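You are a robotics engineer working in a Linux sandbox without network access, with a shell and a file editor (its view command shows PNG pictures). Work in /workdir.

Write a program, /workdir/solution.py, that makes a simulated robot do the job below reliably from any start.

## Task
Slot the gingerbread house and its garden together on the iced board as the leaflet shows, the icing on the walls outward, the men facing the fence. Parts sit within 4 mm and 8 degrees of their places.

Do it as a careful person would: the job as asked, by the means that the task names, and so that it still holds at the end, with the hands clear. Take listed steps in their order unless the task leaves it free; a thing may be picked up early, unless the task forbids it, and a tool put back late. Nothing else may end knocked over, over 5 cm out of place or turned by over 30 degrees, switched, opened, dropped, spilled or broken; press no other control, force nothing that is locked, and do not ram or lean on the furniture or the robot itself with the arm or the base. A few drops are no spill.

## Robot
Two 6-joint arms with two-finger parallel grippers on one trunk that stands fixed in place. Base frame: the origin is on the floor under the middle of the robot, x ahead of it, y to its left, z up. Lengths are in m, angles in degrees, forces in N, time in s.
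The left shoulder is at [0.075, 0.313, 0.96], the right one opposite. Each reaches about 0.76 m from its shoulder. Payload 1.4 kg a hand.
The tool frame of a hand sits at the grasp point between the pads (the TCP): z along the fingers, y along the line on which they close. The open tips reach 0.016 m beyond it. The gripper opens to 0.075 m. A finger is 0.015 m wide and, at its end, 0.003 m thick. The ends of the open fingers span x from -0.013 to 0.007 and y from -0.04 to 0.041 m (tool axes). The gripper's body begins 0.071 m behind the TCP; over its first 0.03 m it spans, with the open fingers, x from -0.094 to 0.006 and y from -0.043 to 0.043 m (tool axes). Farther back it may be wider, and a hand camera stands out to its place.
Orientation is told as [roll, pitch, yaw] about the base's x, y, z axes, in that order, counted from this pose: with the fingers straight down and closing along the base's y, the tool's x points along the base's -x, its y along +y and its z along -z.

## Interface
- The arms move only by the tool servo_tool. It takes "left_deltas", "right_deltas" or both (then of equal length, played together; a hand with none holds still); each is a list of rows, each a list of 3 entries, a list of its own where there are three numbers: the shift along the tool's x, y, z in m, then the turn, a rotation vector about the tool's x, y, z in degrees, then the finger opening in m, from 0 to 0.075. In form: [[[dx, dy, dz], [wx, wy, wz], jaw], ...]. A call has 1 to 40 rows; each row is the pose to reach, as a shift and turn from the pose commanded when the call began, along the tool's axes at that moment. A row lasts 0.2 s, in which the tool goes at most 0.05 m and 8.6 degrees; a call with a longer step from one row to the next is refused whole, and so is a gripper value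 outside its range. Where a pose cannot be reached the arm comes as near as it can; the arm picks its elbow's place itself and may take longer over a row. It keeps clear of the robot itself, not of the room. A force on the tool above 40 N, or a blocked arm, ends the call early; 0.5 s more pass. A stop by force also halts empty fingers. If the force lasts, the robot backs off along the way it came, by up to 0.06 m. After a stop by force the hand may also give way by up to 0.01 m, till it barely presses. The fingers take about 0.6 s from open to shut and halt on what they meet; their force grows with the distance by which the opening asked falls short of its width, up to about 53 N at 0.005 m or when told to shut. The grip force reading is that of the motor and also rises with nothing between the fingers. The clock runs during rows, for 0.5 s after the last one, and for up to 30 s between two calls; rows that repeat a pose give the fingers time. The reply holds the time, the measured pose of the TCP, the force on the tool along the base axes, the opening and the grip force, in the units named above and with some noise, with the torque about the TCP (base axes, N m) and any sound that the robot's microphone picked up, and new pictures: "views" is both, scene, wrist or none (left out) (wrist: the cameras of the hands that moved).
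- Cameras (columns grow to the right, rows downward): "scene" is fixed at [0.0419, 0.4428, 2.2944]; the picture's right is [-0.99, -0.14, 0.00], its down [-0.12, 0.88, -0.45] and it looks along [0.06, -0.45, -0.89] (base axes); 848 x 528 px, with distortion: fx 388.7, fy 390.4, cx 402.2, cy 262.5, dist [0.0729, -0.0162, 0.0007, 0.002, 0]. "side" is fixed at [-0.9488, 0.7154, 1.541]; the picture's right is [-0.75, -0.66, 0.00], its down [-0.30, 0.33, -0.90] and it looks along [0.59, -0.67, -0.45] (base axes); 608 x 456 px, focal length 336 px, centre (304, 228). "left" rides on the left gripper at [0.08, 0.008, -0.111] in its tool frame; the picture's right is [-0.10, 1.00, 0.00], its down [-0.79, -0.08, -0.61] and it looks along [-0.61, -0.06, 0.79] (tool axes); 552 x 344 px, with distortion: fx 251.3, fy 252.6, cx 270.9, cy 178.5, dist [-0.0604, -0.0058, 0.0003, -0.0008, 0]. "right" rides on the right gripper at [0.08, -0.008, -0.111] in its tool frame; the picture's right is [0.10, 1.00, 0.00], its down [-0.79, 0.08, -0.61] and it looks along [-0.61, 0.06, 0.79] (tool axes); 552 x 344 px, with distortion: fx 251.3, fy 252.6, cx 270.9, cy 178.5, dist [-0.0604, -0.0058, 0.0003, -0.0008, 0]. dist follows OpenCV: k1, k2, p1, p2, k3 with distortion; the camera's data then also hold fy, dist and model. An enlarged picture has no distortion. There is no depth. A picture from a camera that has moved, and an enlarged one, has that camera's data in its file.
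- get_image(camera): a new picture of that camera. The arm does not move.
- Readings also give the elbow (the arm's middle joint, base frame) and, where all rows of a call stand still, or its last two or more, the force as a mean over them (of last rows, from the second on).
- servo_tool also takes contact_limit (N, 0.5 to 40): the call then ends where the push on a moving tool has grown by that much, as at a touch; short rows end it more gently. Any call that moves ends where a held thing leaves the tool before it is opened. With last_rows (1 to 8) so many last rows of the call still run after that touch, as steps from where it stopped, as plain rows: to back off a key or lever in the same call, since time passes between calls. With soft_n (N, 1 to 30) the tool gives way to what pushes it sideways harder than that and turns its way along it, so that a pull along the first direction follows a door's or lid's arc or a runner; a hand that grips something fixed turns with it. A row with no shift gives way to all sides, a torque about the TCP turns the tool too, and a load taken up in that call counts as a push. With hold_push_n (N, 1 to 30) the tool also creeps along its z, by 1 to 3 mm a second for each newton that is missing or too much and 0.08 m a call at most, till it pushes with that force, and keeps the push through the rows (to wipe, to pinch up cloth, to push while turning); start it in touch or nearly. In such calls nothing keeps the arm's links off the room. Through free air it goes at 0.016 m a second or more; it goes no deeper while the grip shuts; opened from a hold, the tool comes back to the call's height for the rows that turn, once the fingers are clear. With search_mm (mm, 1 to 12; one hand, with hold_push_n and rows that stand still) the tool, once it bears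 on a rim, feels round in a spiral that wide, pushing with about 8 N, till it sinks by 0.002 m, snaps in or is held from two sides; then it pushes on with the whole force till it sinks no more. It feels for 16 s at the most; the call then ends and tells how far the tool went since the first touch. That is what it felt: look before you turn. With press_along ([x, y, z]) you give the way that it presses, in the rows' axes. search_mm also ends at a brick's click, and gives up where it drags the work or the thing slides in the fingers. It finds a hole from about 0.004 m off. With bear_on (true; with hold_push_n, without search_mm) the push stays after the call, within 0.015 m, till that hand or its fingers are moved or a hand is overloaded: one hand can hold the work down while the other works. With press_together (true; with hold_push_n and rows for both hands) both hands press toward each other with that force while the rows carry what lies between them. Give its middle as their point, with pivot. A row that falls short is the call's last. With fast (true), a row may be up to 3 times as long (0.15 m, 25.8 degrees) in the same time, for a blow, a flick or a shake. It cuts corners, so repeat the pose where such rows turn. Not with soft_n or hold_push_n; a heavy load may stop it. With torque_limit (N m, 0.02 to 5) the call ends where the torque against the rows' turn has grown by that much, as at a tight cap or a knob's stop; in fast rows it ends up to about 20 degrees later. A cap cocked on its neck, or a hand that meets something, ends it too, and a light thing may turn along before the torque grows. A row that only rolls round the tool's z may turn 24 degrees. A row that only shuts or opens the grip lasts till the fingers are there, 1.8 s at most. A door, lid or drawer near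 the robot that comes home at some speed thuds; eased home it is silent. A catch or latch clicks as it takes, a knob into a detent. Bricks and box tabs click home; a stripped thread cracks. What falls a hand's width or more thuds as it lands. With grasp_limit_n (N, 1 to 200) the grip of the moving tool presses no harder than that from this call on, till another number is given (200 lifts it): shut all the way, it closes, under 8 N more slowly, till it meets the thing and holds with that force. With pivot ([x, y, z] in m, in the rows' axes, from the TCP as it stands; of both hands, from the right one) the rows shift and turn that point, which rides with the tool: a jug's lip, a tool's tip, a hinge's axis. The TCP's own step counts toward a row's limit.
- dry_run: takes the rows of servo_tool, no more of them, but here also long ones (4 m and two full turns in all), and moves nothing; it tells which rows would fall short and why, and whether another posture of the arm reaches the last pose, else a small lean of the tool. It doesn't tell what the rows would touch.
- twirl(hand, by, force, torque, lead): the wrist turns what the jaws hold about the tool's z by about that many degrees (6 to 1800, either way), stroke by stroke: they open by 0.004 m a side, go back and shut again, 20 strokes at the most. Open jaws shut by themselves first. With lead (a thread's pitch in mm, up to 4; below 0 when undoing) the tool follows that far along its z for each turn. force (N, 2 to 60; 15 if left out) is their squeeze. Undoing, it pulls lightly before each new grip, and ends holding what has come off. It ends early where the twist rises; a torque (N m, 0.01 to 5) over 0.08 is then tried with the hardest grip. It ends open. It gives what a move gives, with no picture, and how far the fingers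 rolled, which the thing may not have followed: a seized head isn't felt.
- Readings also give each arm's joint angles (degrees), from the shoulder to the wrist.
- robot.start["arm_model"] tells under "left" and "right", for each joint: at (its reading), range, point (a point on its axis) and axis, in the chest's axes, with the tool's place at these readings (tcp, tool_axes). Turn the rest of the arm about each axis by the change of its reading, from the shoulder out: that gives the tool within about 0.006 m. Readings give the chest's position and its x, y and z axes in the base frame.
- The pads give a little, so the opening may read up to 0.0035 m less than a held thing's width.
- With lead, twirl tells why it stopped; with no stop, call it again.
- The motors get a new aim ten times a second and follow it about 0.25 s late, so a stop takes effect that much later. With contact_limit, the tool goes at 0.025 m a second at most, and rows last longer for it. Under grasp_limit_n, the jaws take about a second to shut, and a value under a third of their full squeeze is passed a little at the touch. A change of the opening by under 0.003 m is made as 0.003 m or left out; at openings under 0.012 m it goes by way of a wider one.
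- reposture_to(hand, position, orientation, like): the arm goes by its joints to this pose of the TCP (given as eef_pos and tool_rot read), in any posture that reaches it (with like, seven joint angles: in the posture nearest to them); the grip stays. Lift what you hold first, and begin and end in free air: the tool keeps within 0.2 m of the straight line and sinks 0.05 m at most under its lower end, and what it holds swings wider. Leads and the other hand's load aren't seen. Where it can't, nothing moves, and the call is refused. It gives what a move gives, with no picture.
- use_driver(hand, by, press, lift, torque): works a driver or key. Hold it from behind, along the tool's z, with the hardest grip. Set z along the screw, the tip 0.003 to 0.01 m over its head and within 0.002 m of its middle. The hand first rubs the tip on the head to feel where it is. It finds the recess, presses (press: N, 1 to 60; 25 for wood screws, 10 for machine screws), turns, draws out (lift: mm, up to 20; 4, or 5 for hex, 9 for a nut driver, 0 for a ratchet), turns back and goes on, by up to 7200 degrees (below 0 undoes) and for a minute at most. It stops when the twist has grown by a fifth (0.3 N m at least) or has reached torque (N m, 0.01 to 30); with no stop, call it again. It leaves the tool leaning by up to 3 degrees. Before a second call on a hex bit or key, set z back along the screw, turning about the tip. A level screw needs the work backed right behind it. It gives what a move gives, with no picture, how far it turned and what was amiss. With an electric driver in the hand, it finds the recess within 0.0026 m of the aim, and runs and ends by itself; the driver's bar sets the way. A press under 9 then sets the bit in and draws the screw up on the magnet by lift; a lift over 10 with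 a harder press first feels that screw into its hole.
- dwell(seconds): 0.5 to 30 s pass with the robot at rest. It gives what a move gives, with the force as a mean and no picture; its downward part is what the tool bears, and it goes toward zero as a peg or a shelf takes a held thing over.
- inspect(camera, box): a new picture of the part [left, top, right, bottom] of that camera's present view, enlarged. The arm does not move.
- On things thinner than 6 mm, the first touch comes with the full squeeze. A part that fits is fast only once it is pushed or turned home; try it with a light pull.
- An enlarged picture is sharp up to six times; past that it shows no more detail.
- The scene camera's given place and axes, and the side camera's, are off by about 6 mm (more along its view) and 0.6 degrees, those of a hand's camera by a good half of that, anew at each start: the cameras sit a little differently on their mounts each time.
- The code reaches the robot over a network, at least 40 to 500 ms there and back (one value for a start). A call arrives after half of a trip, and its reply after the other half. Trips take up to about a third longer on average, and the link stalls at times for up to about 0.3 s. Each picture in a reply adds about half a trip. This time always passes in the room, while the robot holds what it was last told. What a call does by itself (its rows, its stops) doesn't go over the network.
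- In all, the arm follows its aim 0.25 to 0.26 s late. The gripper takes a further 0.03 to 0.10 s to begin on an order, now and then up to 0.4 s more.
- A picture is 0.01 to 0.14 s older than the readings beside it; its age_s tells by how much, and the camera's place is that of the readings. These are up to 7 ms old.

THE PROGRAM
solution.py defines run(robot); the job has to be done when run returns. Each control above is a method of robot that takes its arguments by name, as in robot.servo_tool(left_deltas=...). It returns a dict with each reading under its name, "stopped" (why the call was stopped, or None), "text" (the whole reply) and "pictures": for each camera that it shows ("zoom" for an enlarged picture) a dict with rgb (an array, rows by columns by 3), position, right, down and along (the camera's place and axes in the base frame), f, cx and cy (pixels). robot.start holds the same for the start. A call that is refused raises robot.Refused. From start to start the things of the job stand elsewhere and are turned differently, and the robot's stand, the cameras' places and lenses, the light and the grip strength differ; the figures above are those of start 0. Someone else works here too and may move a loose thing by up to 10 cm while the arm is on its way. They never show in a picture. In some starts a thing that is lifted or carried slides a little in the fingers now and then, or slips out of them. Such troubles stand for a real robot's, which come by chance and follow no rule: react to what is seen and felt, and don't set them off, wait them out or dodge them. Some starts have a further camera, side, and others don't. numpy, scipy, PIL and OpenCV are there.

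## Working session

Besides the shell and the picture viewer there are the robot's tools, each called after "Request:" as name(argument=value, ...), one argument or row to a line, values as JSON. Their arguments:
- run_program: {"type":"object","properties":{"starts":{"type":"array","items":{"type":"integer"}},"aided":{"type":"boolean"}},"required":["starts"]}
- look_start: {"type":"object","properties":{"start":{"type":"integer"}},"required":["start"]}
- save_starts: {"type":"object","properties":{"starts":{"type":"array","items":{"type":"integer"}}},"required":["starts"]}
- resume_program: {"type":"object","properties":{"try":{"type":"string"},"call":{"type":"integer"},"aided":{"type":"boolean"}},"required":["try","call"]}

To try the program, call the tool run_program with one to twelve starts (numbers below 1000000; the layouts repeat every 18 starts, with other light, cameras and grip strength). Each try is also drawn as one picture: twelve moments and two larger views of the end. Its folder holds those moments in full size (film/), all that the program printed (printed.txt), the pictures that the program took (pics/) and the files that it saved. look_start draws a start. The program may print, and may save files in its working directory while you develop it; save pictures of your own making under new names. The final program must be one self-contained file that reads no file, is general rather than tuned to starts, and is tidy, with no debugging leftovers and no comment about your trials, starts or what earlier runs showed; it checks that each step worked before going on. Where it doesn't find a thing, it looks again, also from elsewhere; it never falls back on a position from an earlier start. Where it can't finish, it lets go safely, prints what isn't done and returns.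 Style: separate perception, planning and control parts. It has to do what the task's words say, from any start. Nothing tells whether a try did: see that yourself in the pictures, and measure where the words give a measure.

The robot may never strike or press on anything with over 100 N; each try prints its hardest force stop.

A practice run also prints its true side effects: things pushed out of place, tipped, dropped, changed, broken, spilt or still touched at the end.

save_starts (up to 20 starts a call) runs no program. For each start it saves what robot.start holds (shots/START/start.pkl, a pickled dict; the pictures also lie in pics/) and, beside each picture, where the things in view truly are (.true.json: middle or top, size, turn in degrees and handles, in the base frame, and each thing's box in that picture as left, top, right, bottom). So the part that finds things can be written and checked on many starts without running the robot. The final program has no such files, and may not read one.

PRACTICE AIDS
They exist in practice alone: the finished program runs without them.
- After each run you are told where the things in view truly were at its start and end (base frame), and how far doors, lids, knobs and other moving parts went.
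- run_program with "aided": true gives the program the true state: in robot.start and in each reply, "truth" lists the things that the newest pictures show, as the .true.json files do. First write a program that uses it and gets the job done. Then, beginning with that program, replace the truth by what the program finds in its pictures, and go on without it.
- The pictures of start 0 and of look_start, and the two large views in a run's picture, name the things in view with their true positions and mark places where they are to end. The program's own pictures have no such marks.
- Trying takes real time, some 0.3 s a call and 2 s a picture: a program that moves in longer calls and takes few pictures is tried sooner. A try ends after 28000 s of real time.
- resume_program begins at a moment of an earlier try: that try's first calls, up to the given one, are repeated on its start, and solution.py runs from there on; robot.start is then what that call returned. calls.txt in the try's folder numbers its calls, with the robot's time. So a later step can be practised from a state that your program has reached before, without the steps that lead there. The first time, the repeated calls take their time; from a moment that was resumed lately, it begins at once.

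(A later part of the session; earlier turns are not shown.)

```bash
cd /workdir && cat src/a_geometry.py src/b_kit.py
```

```text
"""Build the gingerbread house and its garden on the iced board, in the leaflet's order.

Parts of this file: geometry, the kit's shapes, perception, planning, control, and the job.
Lengths are in metres and angles in radians, except where a name or comment says mm or degrees.
"""
import collections
import copy
import functools
import itertools

import cv2
import numpy as np
from scipy.spatial import KDTree
from scipy.spatial.transform import Rotation

# ======================================================================================
# Geometry
# ======================================================================================

MM = 1e-3
DEG = np.pi / 180
UP = np.array([0.0, 0.0, 1.0])
FINGERS_DOWN = np.diag([-1.0, 1.0, -1.0, 1.0])


class Setback(Exception):
    """A step did not work out."""


def pose(x=0.0, y=0.0, z=0.0, yaw=0.0, pitch=0.0, roll=0.0):
    """4 x 4 pose from a place and from turns about the fixed x (roll), y (pitch) and z (yaw) axes."""
    T = np.eye(4)
    T[:3, :3] = Rotation.from_euler("xyz", [roll, pitch, yaw]).as_matrix()
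    T[:3, 3] = x, y, z
    return T


def placed(x, y, z=0.0, yaw=0.0):
    """The same for a level pose in millimetres and degrees."""
    return pose(x * MM, y * MM, z * MM, yaw * DEG)


def inverse(T):
    out = np.eye(4)
    out[:3, :3] = T[:3, :3].T
    out[:3, 3] = -T[:3, :3].T @ T[:3, 3]
    return out


def apply(T, points):
    """Points moved by one pose, or by each of an array of poses."""
    if T.ndim == 2:
        return np.asarray(points) @ T[:3, :3].T + T[:3, 3]
    return points @ T[..., :3, :3].swapaxes(-1, -2) + T[..., None, :3, 3]


def from_step(step):
    """Pose from six numbers: a shift and a rotation vector."""
    T = np.eye(4)
    T[:3, :3] = Rotation.from_rotvec(step[3:]).as_matrix()
    T[:3, 3] = step[:3]
    return T


def to_step(T):
    return np.r_[T[:3, 3], Rotation.from_matrix(T[:3, :3]).as_rotvec()]


def gap(A, B):
    """The step that leads from pose A to pose B, in A's axes."""
    return to_step(inverse(A) @ B)


def shifted(T, shift):
    out = T.copy()
    out[..., :3, 3] += shift
    return out


def yaw_of(T):
    return np.arctan2(T[1, 0], T[0, 0])


def wrap(angle):
    return (angle + np.pi) % (2 * np.pi) - np.pi


def unit(v):
    return v / np.maximum(np.linalg.norm(v, axis=-1, keepdims=True), 1e-12)


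def spread(shift_mm, turn_deg):
    """Six standard deviations of a pose, each given as one number or as three."""
    return np.r_[np.ones(3) * shift_mm * MM, np.ones(3) * turn_deg * DEG]


def near(A, B, shift_mm=25, turn_deg=8):
    return bool((np.abs(gap(A, B)) < spread(shift_mm, turn_deg)).all())


def ranked(options):
    """Options, each a tuple that begins with its score, from the best to the worst."""
    return sorted(options, key=lambda option: -option[0])


def highest(options):
    """The best of such options, or None. An option that is None does not count."""
    return max(filter(None, options), key=lambda option: option[0], default=None)


class Prism:
    """A flat outline with holes (mm), drawn out along one axis from `low` to `high` (mm)."""

    AXES = {"z": np.eye(3), "y": np.array([[1.0, 0, 0], [0, 0, 1], [0, 1, 0]]),
            "x": np.array([[0.0, 1, 0], [0, 0, 1], [1, 0, 0]])}

    def __init__(self, outline, holes, axis, low, high, colour):
        self.rings = [self._wound(outline, 1)] + [self._wound(hole, -1) for hole in holes]
        self.axes = self.AXES[axis]
        self.low, self.high, self.colour = low * MM, high * MM, colour
        self.starts = np.vstack(self.rings)
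        self.sides = np.vstack([np.roll(ring, -1, 0) - ring for ring in self.rings])
        self.box = np.array([[*self.starts.min(0), self.low], [*self.starts.max(0), self.high]])

    @staticmethod
    def _wound(ring, sense):
        ring = np.array(ring, float) * MM
        after = np.roll(ring, -1, 0)
        area = np.sum(ring[:, 0] * after[:, 1] - ring[:, 1] * after[:, 0])
        return ring if area * sense > 0 else ring[::-1]

    def edges(self):
        """Each convex edge as (start, end, normal of one face, normal of the other, is a hole's edge)."""
        for number, ring in enumerate(self.rings):
            after = np.roll(ring, -1, 0)
            along = unit(after - ring)
            normals = np.c_[along[:, 1], -along[:, 0], np.zeros(len(ring))]
            for i in range(len(ring)):
                found = [([*ring[i], level], [*after[i], level], cap * UP, normals[i])
                         for level, cap in ((self.low, -1), (self.high, 1))]
                if np.cross(normals[i - 1], normals[i])[2] > 1e-3:
                    found.append(([*ring[i], self.low], [*ring[i], self.high], normals[i - 1], normals[i]))
                for edge in found:
                    yield (*(np.array(edge) @ self.axes), number > 0)

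    def _covers(self, flat):
        """Whether points of the outline's plane lie on the material."""
        rel = flat[:, None, :] - self.starts
        rise = self.sides[:, 1]
        spans = (rel[..., 1] < 0) != (rel[..., 1] < rise)
        left = rel[..., 0] < self.sides[:, 0] * rel[..., 1] / np.where(rise == 0, 1, rise)
        return (spans & left).sum(1) % 2 == 1

    def hides(self, eye, points):
        """Whether the prism lies between the eye and each point."""
        eye, rays = self.axes @ eye, (points - eye) @ self.axes.T
        ends = (self.box[:, None, :] - eye) / np.where(np.abs(rays) < 1e-9, 1e-9, rays)
        enter, leave = np.maximum(ends.min(0).max(1), 0), np.minimum(ends.max(0).min(1), 1)
        hidden = enter < leave
        if hidden.any():
            first = eye[:2] + rays[hidden, :2] * enter[hidden, None]
            run = rays[hidden, :2] * (leave - enter)[hidden, None]
            rel = self.starts - first[:, None, :]
            det = run[:, None, 0] * self.sides[:, 1] - run[:, None, 1] * self.sides[:, 0]
            det = np.where(np.abs(det) < 1e-15, 1e-15, det)
            on_run = (rel[..., 0] * self.sides[:, 1] - rel[..., 1] * self.sides[:, 0]) / det
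            on_side = (rel[..., 0] * run[:, None, 1] - rel[..., 1] * run[:, None, 0]) / det
            crosses = ((on_run >= 0) & (on_run <= 1) & (on_side >= 0) & (on_side <= 1)).any(1)
            hidden[hidden] = crosses | self._covers(first + run / 2)
        return hidden

    def distance(self, points):
        """How far each point is from the prism; negative inside."""
        local = points @ self.axes.T
        rel = local[:, None, :2] - self.starts
        share = np.clip((rel * self.sides).sum(2) / (self.sides ** 2).sum(1), 0, 1)
        flat = np.linalg.norm(rel - share[..., None] * self.sides, axis=2).min(1)
        flat = np.where(self._covers(local[:, :2]), -flat, flat)
        deep = np.maximum(self.low - local[:, 2], local[:, 2] - self.high)
        return np.hypot(np.maximum(flat, 0), np.maximum(deep, 0)) + np.minimum(np.maximum(flat, deep), 0)


class Shape:
    """Prisms that make one rigid thing, with points strung along its edges for matching to pictures."""

    def __init__(self, *prisms, spacing=1.0):
        self.prisms = prisms
        rows, colours = [], []
        for prism in prisms:
            for start, end, first, second, in_hole in prism.edges():
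                length = np.linalg.norm(end - start)
                count = max(1, int(length / (spacing * MM)))
                for k in range(count):
                    share = (k + 0.5) / count
                    rows.append(np.r_[start + (end - start) * share, (end - start) / length, first, second,
                                      in_hole, min(share, 1 - share) * length, length / count])
                    colours.append(prism.colour)
        rows = np.array(rows)
        self.points, self.along, self.first, self.second = (rows[:, k:k + 3] for k in (0, 3, 6, 9))
        self.in_hole, self.to_corner, self.pitch = rows[:, 12] > 0, rows[:, 13], rows[:, 14]
        self.colours = np.array(colours)
        corners = np.vstack([prism.box @ prism.axes for prism in prisms])
        self.box = np.array([corners.min(0), corners.max(0)])
        self.middle, self.sparse = self.box.mean(0), self.points[::max(1, len(self.points) // 150)]

    def distance(self, points):
        return np.min([prism.distance(points) for prism in self.prisms], axis=0)


class Body:
    """A frame that hangs on another frame (or on the robot's base), with a shape if it is a thing."""

    seat = None

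    def __init__(self, name, shape=None, local=None, parent=None):
        self.name, self.shape, self.parent = name, shape, parent
        self.local = np.eye(4) if local is None else local

    @property
    def world(self):
        return self.local if self.parent is None else self.parent.world @ self.local

    def hangs_on(self, other):
        return self is other or (self.parent is not None and self.parent.hangs_on(other))

    def hang_on(self, parent):
        """Change the parent without moving."""
        world = self.world
        self.parent, self.local = parent, world if parent is None else inverse(parent.world) @ world


# ======================================================================================
# The kit: shapes of its parts, and their places in the racks and on the board (mm)
# ======================================================================================
# A biscuit's frame: origin in the middle of its foot, x along it, z up, icing toward -y.
# The board's frame: origin in the middle of its top, x along it, the fence toward -y.
# A rack's frame: origin on its top under the gable, axes as those of the biscuits in it.

WHITE, WOOD, GINGER, RED, GREEN, CANDY, STRIPE, BLACK = range(8)
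THICK = 7.0
SLOT = 8.0
SLOT_DEPTH = 12.0
ROOF_PITCH = 40 * DEG
APEX = 125.0


def mirrored(half):
    return [*half, *((-x, y) for x, y in half[::-1] if x != 0)]


def rectangle(x, y, width, depth):
    return [(x + a * width / 2, y + b * depth / 2) for a, b in ((-1, -1), (1, -1), (1, 1), (-1, 1))]


def arc(x, y, radius, first=0, last=345, count=24):
    return [(x + radius * np.cos(a), y + radius * np.sin(a)) for a in np.linspace(first, last, count) * DEG]


def biscuit(half, holes=(), colour=GINGER):
    return Shape(Prism(mirrored(half), holes, "y", -THICK / 2, THICK / 2, colour))


def on_slope(down, out):
    """The point of a gable's outline that lies so far down from its apex and so far out from its slope."""
    cos, sin = np.cos(ROOF_PITCH), np.sin(ROOF_PITCH)
    return down * cos + out * sin, APEX - down * sin + out * cos


def gable(holes):
    peg = [on_slope(*p) for p in ((30.5, 0), (30.5, 7), (28, 10), (21, 10), (18.5, 7), (18.5, 0))]
    return biscuit([(55, 0), (56, 2), (56, 78), (44.2, 87.9), (44.2, 48), (35.8, 48), (35.8, 84), (34.5, 96),
                    *peg, (0, APEX)], holes)


def rack_shape(side, slots):
    holes = [arc(side * x, y, 6.7) if length is None else rectangle(side * x, y, length, SLOT)
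             for x, y, length in slots]
    return Shape(Prism(rectangle(side * 45, -110, 240, 280), holes, "z", -17, 0, WOOD))


DOOR_GABLE = gable([mirrored([(12, 12), *arc(0, 47, 12, 0, 90, 4)[:-1], (0, 59)])])
WINDOW_GABLE = gable([])
WALL = biscuit([(30.6, 0), (31.8, 4), (31.8, 36), (40.2, 36), (40.2, 4), (41.4, 0), (52, 0), (52, 72)])
DOOR = biscuit([(11.5, 0), (12.5, 2), *arc(0, 44.5, 12.5, 0, 90, 5)[:-1], (0, 57)], colour=RED)
SHORT_TREE = biscuit([(13, 0), (14, 2), (14, 20), (28, 20), (17.8, 42.6), (22.8, 42.6), (12, 68), (5.4, 68),
                      (4.2, 64), (4.2, 44)], colour=GREEN)
TALL_TREE = biscuit([(4.2, 32), (4.2, 4), (5.4, 0), (14, 0), (14, 8), (28, 8), (17.8, 30.6), (22.8, 30.6),
                     (12.5, 54.6), (17, 54.6), (0, 86)], colour=GREEN)
MAN = biscuit([(15, 0), (16, 2), (16, 15), (15, 16), (9.2, 42), *arc(18.5, 48.2, 6.2, -90, 90, 5), (5.5, 54.4),
               *arc(0, 66, 11.8, -50, 90, 7)[:-1], (0, 77.8)], [[(-3, 15), (3, 15), (0, 27)]])
FENCE = biscuit([(37, 0), (38, 2), (38, 36), (28.5, 46), (19, 36), (9.5, 46), (0, 36)])
POST = Shape(Prism(arc(0, 0, 6), [], "z", 0, 60, CANDY))
RIDGE_STICK = Shape(Prism(arc(0, 0, 6), [], "x", -50, 50, CANDY))
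# A roof's frame: origin in the middle of its underside, x toward the eave, y along the ridge.
ROOF_HOLE, KNOB = -20.0, -5.0
ROOF = Shape(Prism(rectangle(0, 0, 86, 112), [rectangle(ROOF_HOLE, y, 14.3, 9.2) for y in (-36, 36)], "z", 0, THICK,
                   GINGER),
             Prism(arc(KNOB, 0, 10), [], "z", THICK, 20, RED), Prism(arc(KNOB, 0, 8), [], "z", 20, 23, RED))

BOARD_SLOTS = [(0, 76, 113.4, SLOT), (0, 4, 113.4, SLOT), (19, -17, SLOT, 26.2), (-108, 35, 29.2, SLOT),
               (108, 20, 33.2, SLOT), (-70, -45, 33.2, SLOT), (-88, -90, 77.4, SLOT), (88, -90, 77.4, SLOT)]
BOARD = Shape(Prism([p for x, y, a in ((128, 98, 0), (-128, 98, 90), (-128, -98, 180), (128, -98, 270))
                     for p in arc(x, y, 12, a, a + 90, 4)],
                    [rectangle(*slot) for slot in BOARD_SLOTS] + [arc(x, -90, 6.7) for x in (-28, 28)],
                    "z", -SLOT_DEPTH, 0, WHITE))
RACK_SLOTS = [(0, 0, 114), (0, -60, 106), (115, -60, 33.2), (-15, -115, 78), (135, -115, None), (115, 0, 29.5)]
RACKS = {"left": rack_shape(1, RACK_SLOTS + [(70, -115, 26.5)]), "right": rack_shape(-1, RACK_SLOTS)}
# The room that the fingers leave to the rails of the ridge stick's cradle, on the right rack.
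CRADLE = Shape(Prism(rectangle(-115, -195, 21, 56), [], "z", -17, 7, WOOD), spacing=10)


# Where the fingers can pinch a slab to slide it: x, y, the width between them, and how high their tips are.
BOARD_HANDLES = [(0, 40, 64, -9), (-40, 40, 64, -9), (40, 40, 64, -9), (-70, -67.5, 37, -9), (-70, -102, 16, -9),
                 (70, -102, 16, -9)]
RACK_HANDLES = [(5, -115, THICK, 8), (30, -30, 52, -9), (5, -87.5, 47, -9)]


class Slab(Body):
    """The board or a rack: it lies loose on the table, its top `height` above it."""

    def __init__(self, name, shape, height, handles):
        super().__init__(name, shape)
        self.height, self.handles = height * MM, np.array(handles) * MM
        self.found, self.lay_at = False, None

    def covers(self, point):
        local = apply(inverse(self.world), point)[:2]
        return bool(((local > self.shape.box[0, :2]) & (local < self.shape.box[1, :2])).all())


class Slant:
    """A way into an opening: one corner of the foot goes first, set back from its place, and is then slid up to
    one side of the opening after another. Each slide is given by its heading, the corner's distance from the
    part's middle that way, the setback, and the angle by which the part leans that way."""

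    def __init__(self, *slides):
        heading, reach, setback, lean = np.array(slides, float).reshape(-1, 4).T[..., None]
        self.ways = np.c_[np.cos(heading * DEG), np.sin(heading * DEG), 0 * heading]
        self.corner, self.setbacks = (self.ways * reach * MM).sum(0), self.ways * setback * MM
        self.turn = (np.cross(UP, self.ways) * lean * DEG).sum(0)


def corners_first(foot):
    """The four slants of a small biscuit with a foot of this half width."""
    tip = np.arctan(1.75 / foot) / DEG + 1
    return [Slant((across, THICK / 2, 3.5, 8), (along, foot, 2.5, tip)) for across in (90, 270) for along in (0, 180)]


EDGES_FIRST = [Slant((across, THICK / 2, 3.5, 8)) for across in (90, 270)]


class Pinch:
    """A way to hold a part (mm, degrees).

    spots: where (x, z) the fingers may take it; width and squeeze: what is then between them, and with what force.
    side: the roll and pitch from the part's z to the line along which the hand comes. headings, tilt: its turns
    about that line, and its greatest lean. spares: by how much more the fingers open, best first. They keep `room`
    from other things; below 0 they may graze what the part lies on. slip: how the part may shift in them.
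    tips: if given, their very ends take the spot, and reach so far past it; they feel `dip` farther for the floor.
    """

    def __init__(self, shape, spots, width=THICK, squeeze=18, side=(0, 0), headings=(0, 180), tilt=55,
                 spares=(24, 16, 9), room=1, slip=((5, 0.7, 5), (1, 6, 1.5)), tips=None, dip=0):
        self.width, self.squeeze, self.room, self.dip = width * MM, squeeze, room * MM, dip * MM
        self.openings, self.slip, self.thin = np.add(width, spares) * MM, spread(*slip), width == THICK
        frame, grips, costs = pose(roll=side[0] * DEG, pitch=side[1] * DEG), [], []
        self.way = frame[:3, 2]
        for x, z in spots:
            for heading in headings:
                for lean in range(-tilt, tilt + 1, 5):
                    spot = placed(x, 0, z) @ frame
                    grip = pose(yaw=heading * DEG) @ pose(pitch=lean * DEG) @ FINGERS_DOWN
                    if tips is not None:
                        grip, fingers = grip @ pose(z=-0.011), gripper_points(self.openings[-1])
                        grip[2, 3] -= apply(grip, fingers)[:, 2].min() + tips * MM
                        if shape.distance(apply(spot @ grip, fingers)).min() < 0:
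                            continue
                    grips.append(spot @ grip)
                    costs.append(0.12 * abs(lean) + 0.08 * max(abs(x) - abs(spots[0][0]), 0))
        self.grips, self.costs = np.array(grips), np.array(costs)
        self.clear = self.way * ((shape.points @ self.way).max() - (self.grips[:, :3, 3] @ self.way).min() + 0.022)


def by_edges(shape, width, *spots, across=0, spares=(16, 9), tips=5.5):
    """The pinches by which a part is picked up when it lies flat, on its front or on its back. They span much of it,
    as a narrow pinch would squash it out of shape."""
    return [Pinch(shape, spots, width, 14, (roll, across), (90, 270), 40, spares, -3, ((4, 1.5, 4), (6, 8, 4)), tips, 1.5)
            for roll in (90, -90)]


def by_faces(shape):
    """The pinches of a biscuit by its faces from all round it, beginning at its foot."""
    inside = box_points(*shape.box * [1, 0, 1], 1.5 * MM)
    inside, pinches = inside[shape.distance(inside) < -0.0033] / MM, []
    for pitch in (180, 135, -135, 90, -90, 45, -45):
        depth = inside @ pose(pitch=pitch * DEG)[:3, 2]
        rim = inside[depth > depth.max() - 1][:, ::2]
        shares = np.array([0.5, 0.15, 0.85] if np.ptp(rim, axis=0).max() > 16 else [0.5])
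        pinches.append(Pinch(shape, rim[(shares * len(rim)).astype(int)], side=(0, pitch), tilt=45))
    return pinches


class Kind:
    """How one kind of part is held and put in (mm, degrees).

    pinch: how it is held to put it in; edges: how it is picked up if it lies flat. turns, rolls: turns about its z
    and its x that leave it as it was. It comes down along its z: it is clear of everything `rise` above its place,
    and meets its opening `entry` above it, at one of the `slants`. Where it sticks, it is tried at the `pecks` (x, y)
    beside that. pegged: it goes over pegs. presses: the forces to try if it is a tight fit. joint: the point at which
    it meets the parts under it. play: the spread of its pose when it is in its place. leans: how far it may lean once
    it has tipped in its slot. ridge: the axis along which it shifts when the gables under it have tipped.
    stances: the roll and pitch at which it may lie about, first the one at which it lies flat.
    """

    def __init__(self, shape, pinch, edges=(), slants=(Slant(),), turns=(0,), rolls=(0,), rise=22, entry=SLOT_DEPTH,
                 pecks=(), pegged=False, presses=(), joint=(0, 0, 34), play=((0.5, 0.5, 0.4), (2, 0.4, 0.5)),
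                 leans=(6, 12), ridge=None, stances=((90, 0), (0, 0), (22, 0), (45, 0), (68, 0), (108, 0), (0, 90))):
        self.shape, self.pinch, self.slants, self.pegged, self.ridge = shape, pinch, slants, pegged, ridge
        self.pinches = [pinch, *(by_faces(shape) if pinch.thin else ()), *edges]
        self.rise, self.entry, self.joint = rise * MM, entry * MM, np.array(joint) * MM
        self.pecks = np.array([(x, y, 0) for x, y in ((0, 0), *pecks)]) * MM
        self.play, self.leans, self.presses = spread(*play), np.array(leans) * DEG, presses
        self.turns = np.array([pose(yaw=turn * DEG, roll=roll * DEG) for turn in turns for roll in rolls])
        corners = box_points(shape.box[0], [*shape.box[1, :2], shape.box[0, 2]], 1)
        self.foot = np.array([(ROOF_HOLE, y, 0) for y in (-36, 36)]) * MM if pegged else corners
        self.one_sided = len(turns) == 1 and shape is not ROOF
        self.stances = [self._lying(*stance) for stance in stances]
        self.resting = [self._lying(*each) for each in ((0, 0), (90, 0), (-90, 0), (0, 90), (0, -90))[:5 if edges else 1]]

    def _lying(self, roll, pitch):
        """The part's pose when it lies at these angles with its middle over the origin of a level frame."""
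        T = pose(pitch=pitch * DEG, roll=roll * DEG)
        return shifted(T, -np.r_[apply(T, self.shape.middle)[:2], apply(T, self.shape.points)[:, 2].min()])

    def leanings(self):
        """The poses, from its seat, in which it may be left when it has tipped, or the parts under it have."""
        if self.ridge is not None:
            return [pose(*self.ridge * shift * MM) for shift in (-4.5, 4.5, -9, 9, -13.5, 13.5)]
        return [pose(z=0.006, roll=side * lean) @ pose(z=-0.006) for lean in self.leans for side in (-1, 1)]

    def hangings(self):
        """The poses, from its seat, in which it may be left too high: all of it, or either end."""
        depth, size = min(self.entry, SLOT_DEPTH * MM), np.ptp(self.shape.box, axis=0)[:2]
        tip = np.eye(3)[1 - size.argmax()] * min(depth / size.max(), 8 * DEG)
        return [pose(z=depth), *(from_step(np.r_[UP * depth / 2, side * tip]) for side in (0, -1, 1))]


class Part(Body):
    """A piece of the kit. `home` is its place in its hand's rack and `goal` its place on the board, where it may
    rest on other parts and lie over still others. `seat` is the place in which it now sits, if any. It is `checked`
    if it has been seen to sit well on the board since it was last touched."""

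    def __init__(self, name, kind, hand, home, goal, rests_on=(), lies_over=()):
        super().__init__(name, kind.shape)
        self.kind, self.hand, self.goal = kind, hand, goal
        self.rests_on, self.covers = rests_on, [*rests_on, *lies_over]
        self.lies = self.shape in (ROOF, RIDGE_STICK)
        self.home = placed(SIDES[hand] * home[0], *home[1:])
        self.found, self.checked, self.lost_at = False, False, None
        self.seat = None if self.lies else self.home

    @property
    def fitted(self):
        return self.seat is not None and self.parent.shape is BOARD

    @property
    def middle(self):
        return apply(self.world, self.shape.middle)

    def follows(self):
        """The shift by which the parts that it rests on have taken its goal along."""
        point = apply(self.goal, self.kind.joint)
        moves = [apply(each.local @ inverse(each.seat), point) - point for each in self.rests_on if each.fitted]
        return np.mean(moves or [0 * point], axis=0) * [1, 1, 0]

    def misplacement(self):
        """How far its middle is from that of its seat, and the turn between them, in the seat's axes."""
        off, middle = inverse(self.seat) @ self.local, self.shape.middle
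        return apply(off, middle) - middle, to_step(off)[3:]

    def is_down(self):
        shift, turn = self.misplacement()
        loose = np.eye(3)[1] if self.kind.ridge is None else self.kind.ridge
        return abs(shift[2]) < 0.003 and np.linalg.norm((shift * (1 - 0.7 * loose))[:2]) < 0.005 and abs(turn[1]) < 6 * DEG

    def sits(self):
        shift, turn = self.misplacement()
        upright = (abs(turn[0]) < self.kind.leans / 2).all()
        return np.linalg.norm(shift) < 0.003 and np.linalg.norm(turn) < 5 * DEG and upright


def kit_kinds():
    """Each kind of part, by its shape."""
    either_way, any_way, (x_axis, y_axis, _) = (0, 180), range(0, 360, 15), np.eye(3)
    kinds = [
        *(Kind(shape, Pinch(shape, [(0, 113)]), by_edges(shape, 71.6, (0, 60), (0, 72), spares=(3.4,)),
               EDGES_FIRST, leans=(3.5, 7.5, 11.5)) for shape in (DOOR_GABLE, WINDOW_GABLE)),
        Kind(WALL, Pinch(WALL, [(0, 66), (-12, 66), (12, 66)]), by_edges(WALL, 63.6, (0, 18), (0, 10), spares=(4.5,)),
             [Slant((90, 0, 1, 0))], rise=94, entry=44, pecks=((1.8, 0), (-1.8, 0)),
             play=((0.8, 0.6, 0.6), (1.2, 0.6, 0.6))),
        Kind(DOOR, Pinch(DOOR, [(0, 52), (-5, 52), (5, 52), (-9, 50), (9, 50)]),
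             by_edges(DOOR, 25, (0, 36), (0, 12)) + by_edges(DOOR, 57, (0, 28.5), across=90),
             corners_first(11.5), either_way),
        Kind(ROOF, Pinch(ROOF, [(KNOB, 23)], 20, 13, headings=any_way, tilt=40, slip=((4, 0.7, 4), (2, 4, 3))),
             rise=24, entry=10, pegged=True, joint=(ROOF_HOLE, 0, 8), play=((1.2, 2.5, 0.8), (0.7, 1.2, 0.8)),
             leans=(), ridge=y_axis, stances=((0, 0), (22, 0), (-22, 0), (0, 22), (0, -22))),
        Kind(RIDGE_STICK,
             Pinch(RIDGE_STICK, [(x, 0) for x in (0, -18, 18, -37, 37, -44, 44)], 12, tilt=40, room=-2.5, tips=5),
             turns=either_way, rolls=(0, -10, 10, -20, 20), rise=20, entry=4, joint=(0, 0, 0),
             play=((3, 1, 1), (0, 1, 1)), leans=(), ridge=x_axis, stances=((0, 0), (0, 16))),
        Kind(SHORT_TREE, Pinch(SHORT_TREE, [(0, 48), (-17, 42), (17, 42)]),
             by_edges(SHORT_TREE, 56, (0, 21)) + by_edges(SHORT_TREE, 28, (0, 8)) + by_edges(SHORT_TREE, 45.6, (0, 43)),
             corners_first(13), either_way),
        Kind(TALL_TREE, Pinch(TALL_TREE, [(0, 76)]),
             by_edges(TALL_TREE, 56, (0, 9)) + by_edges(TALL_TREE, 45.6, (0, 31)) + by_edges(TALL_TREE, 34, (0, 55)),
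             turns=either_way, rise=66, entry=56, pecks=((1.6, 1.6), (-1.6, -1.6), (1.6, -1.6), (-1.6, 1.6)),
             play=((0.8, 0.8, 0.5), (1.5, 1.5, 2))),
        Kind(MAN, Pinch(MAN, [(0, 68)]),
             by_edges(MAN, 49.4, (0, 48.2)) + by_edges(MAN, 32, (0, 9)) + by_edges(MAN, 23.6, (0, 66)), corners_first(15)),
        Kind(FENCE, Pinch(FENCE, [(0, 35)]),
             by_edges(FENCE, 46, (-9.5, 23), (9.5, 23), (-28.5, 23), (28.5, 23), across=90), EDGES_FIRST, either_way),
        Kind(POST, Pinch(POST, [(0, 52)], 12, 24, headings=any_way, tilt=30),
             by_edges(POST, 12, (0, 14), (0, 30), (0, 46), tips=6),
             [Slant((heading, 6, 3, 14)) for heading in range(0, 360, 45)], any_way, pecks=((0, 1.5), (0, -1.5)),
             play=((0.5, 0.5, 1), (2.5, 2.5, 0)), leans=(), presses=(5, 8, 11, 14))]
    return {kind.shape: kind for kind in kinds}


def kit_parts():
    """All parts, in the order in which the leaflet puts them together."""
    kinds, foot = kit_kinds(), -SLOT_DEPTH
    slope = placed(0, 0, APEX + foot) @ pose(pitch=ROOF_PITCH) @ placed(24.5 - ROOF_HOLE, 0)
    gables = [Part("door gable", kinds[DOOR_GABLE], "left", (0, 0, foot), placed(0, 4, foot)),
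              Part("window gable", kinds[WINDOW_GABLE], "right", (0, 0, foot), placed(0, 76, foot, 180))]
    walls = [Part("left wall", kinds[WALL], "left", (0, -60, foot), placed(-40, 40, 0, -90), gables),
             Part("right wall", kinds[WALL], "right", (0, -60, foot), placed(40, 40, 0, 90), gables)]
    roofs = [Part("left roof", kinds[ROOF], "left", (0, -190, 0, 0), placed(0, 40, 0, 180) @ slope, gables, walls)]
    roofs += [Part("right roof", kinds[ROOF], "right", (0, -190, 0, 0), placed(0, 40) @ slope, roofs[:1])]
    trunk = Part("short tree", kinds[SHORT_TREE], "left", (115, 0, foot), placed(-108, 35, foot))
    return [
        *gables,
        *walls,
        Part("door", kinds[DOOR], "left", (70, -115, foot), placed(19, -17, foot, 90)),
        *roofs,
        Part("ridge stick", kinds[RIDGE_STICK], "right", (115, -195, 6, 90), placed(0, 40, APEX + foot + 7, 90), roofs),
        trunk,
        Part("tall tree", kinds[TALL_TREE], "right", (115, 0, foot), placed(-108, 35, 0, 90), [trunk]),
        Part("left man", kinds[MAN], "left", (115, -60, foot), placed(-70, -45, foot)),
        Part("right man", kinds[MAN], "right", (115, -60, foot), placed(108, 20, foot)),
        Part("left fence", kinds[FENCE], "left", (-15, -115, foot), placed(-88, -90, foot)),
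        Part("right fence", kinds[FENCE], "right", (-15, -115, foot), placed(88, -90, foot)),
        Part("left post", kinds[POST], "left", (135, -115, foot), placed(-28, -90, foot)),
        Part("right post", kinds[POST], "right", (135, -115, foot), placed(28, -90, foot))]
```

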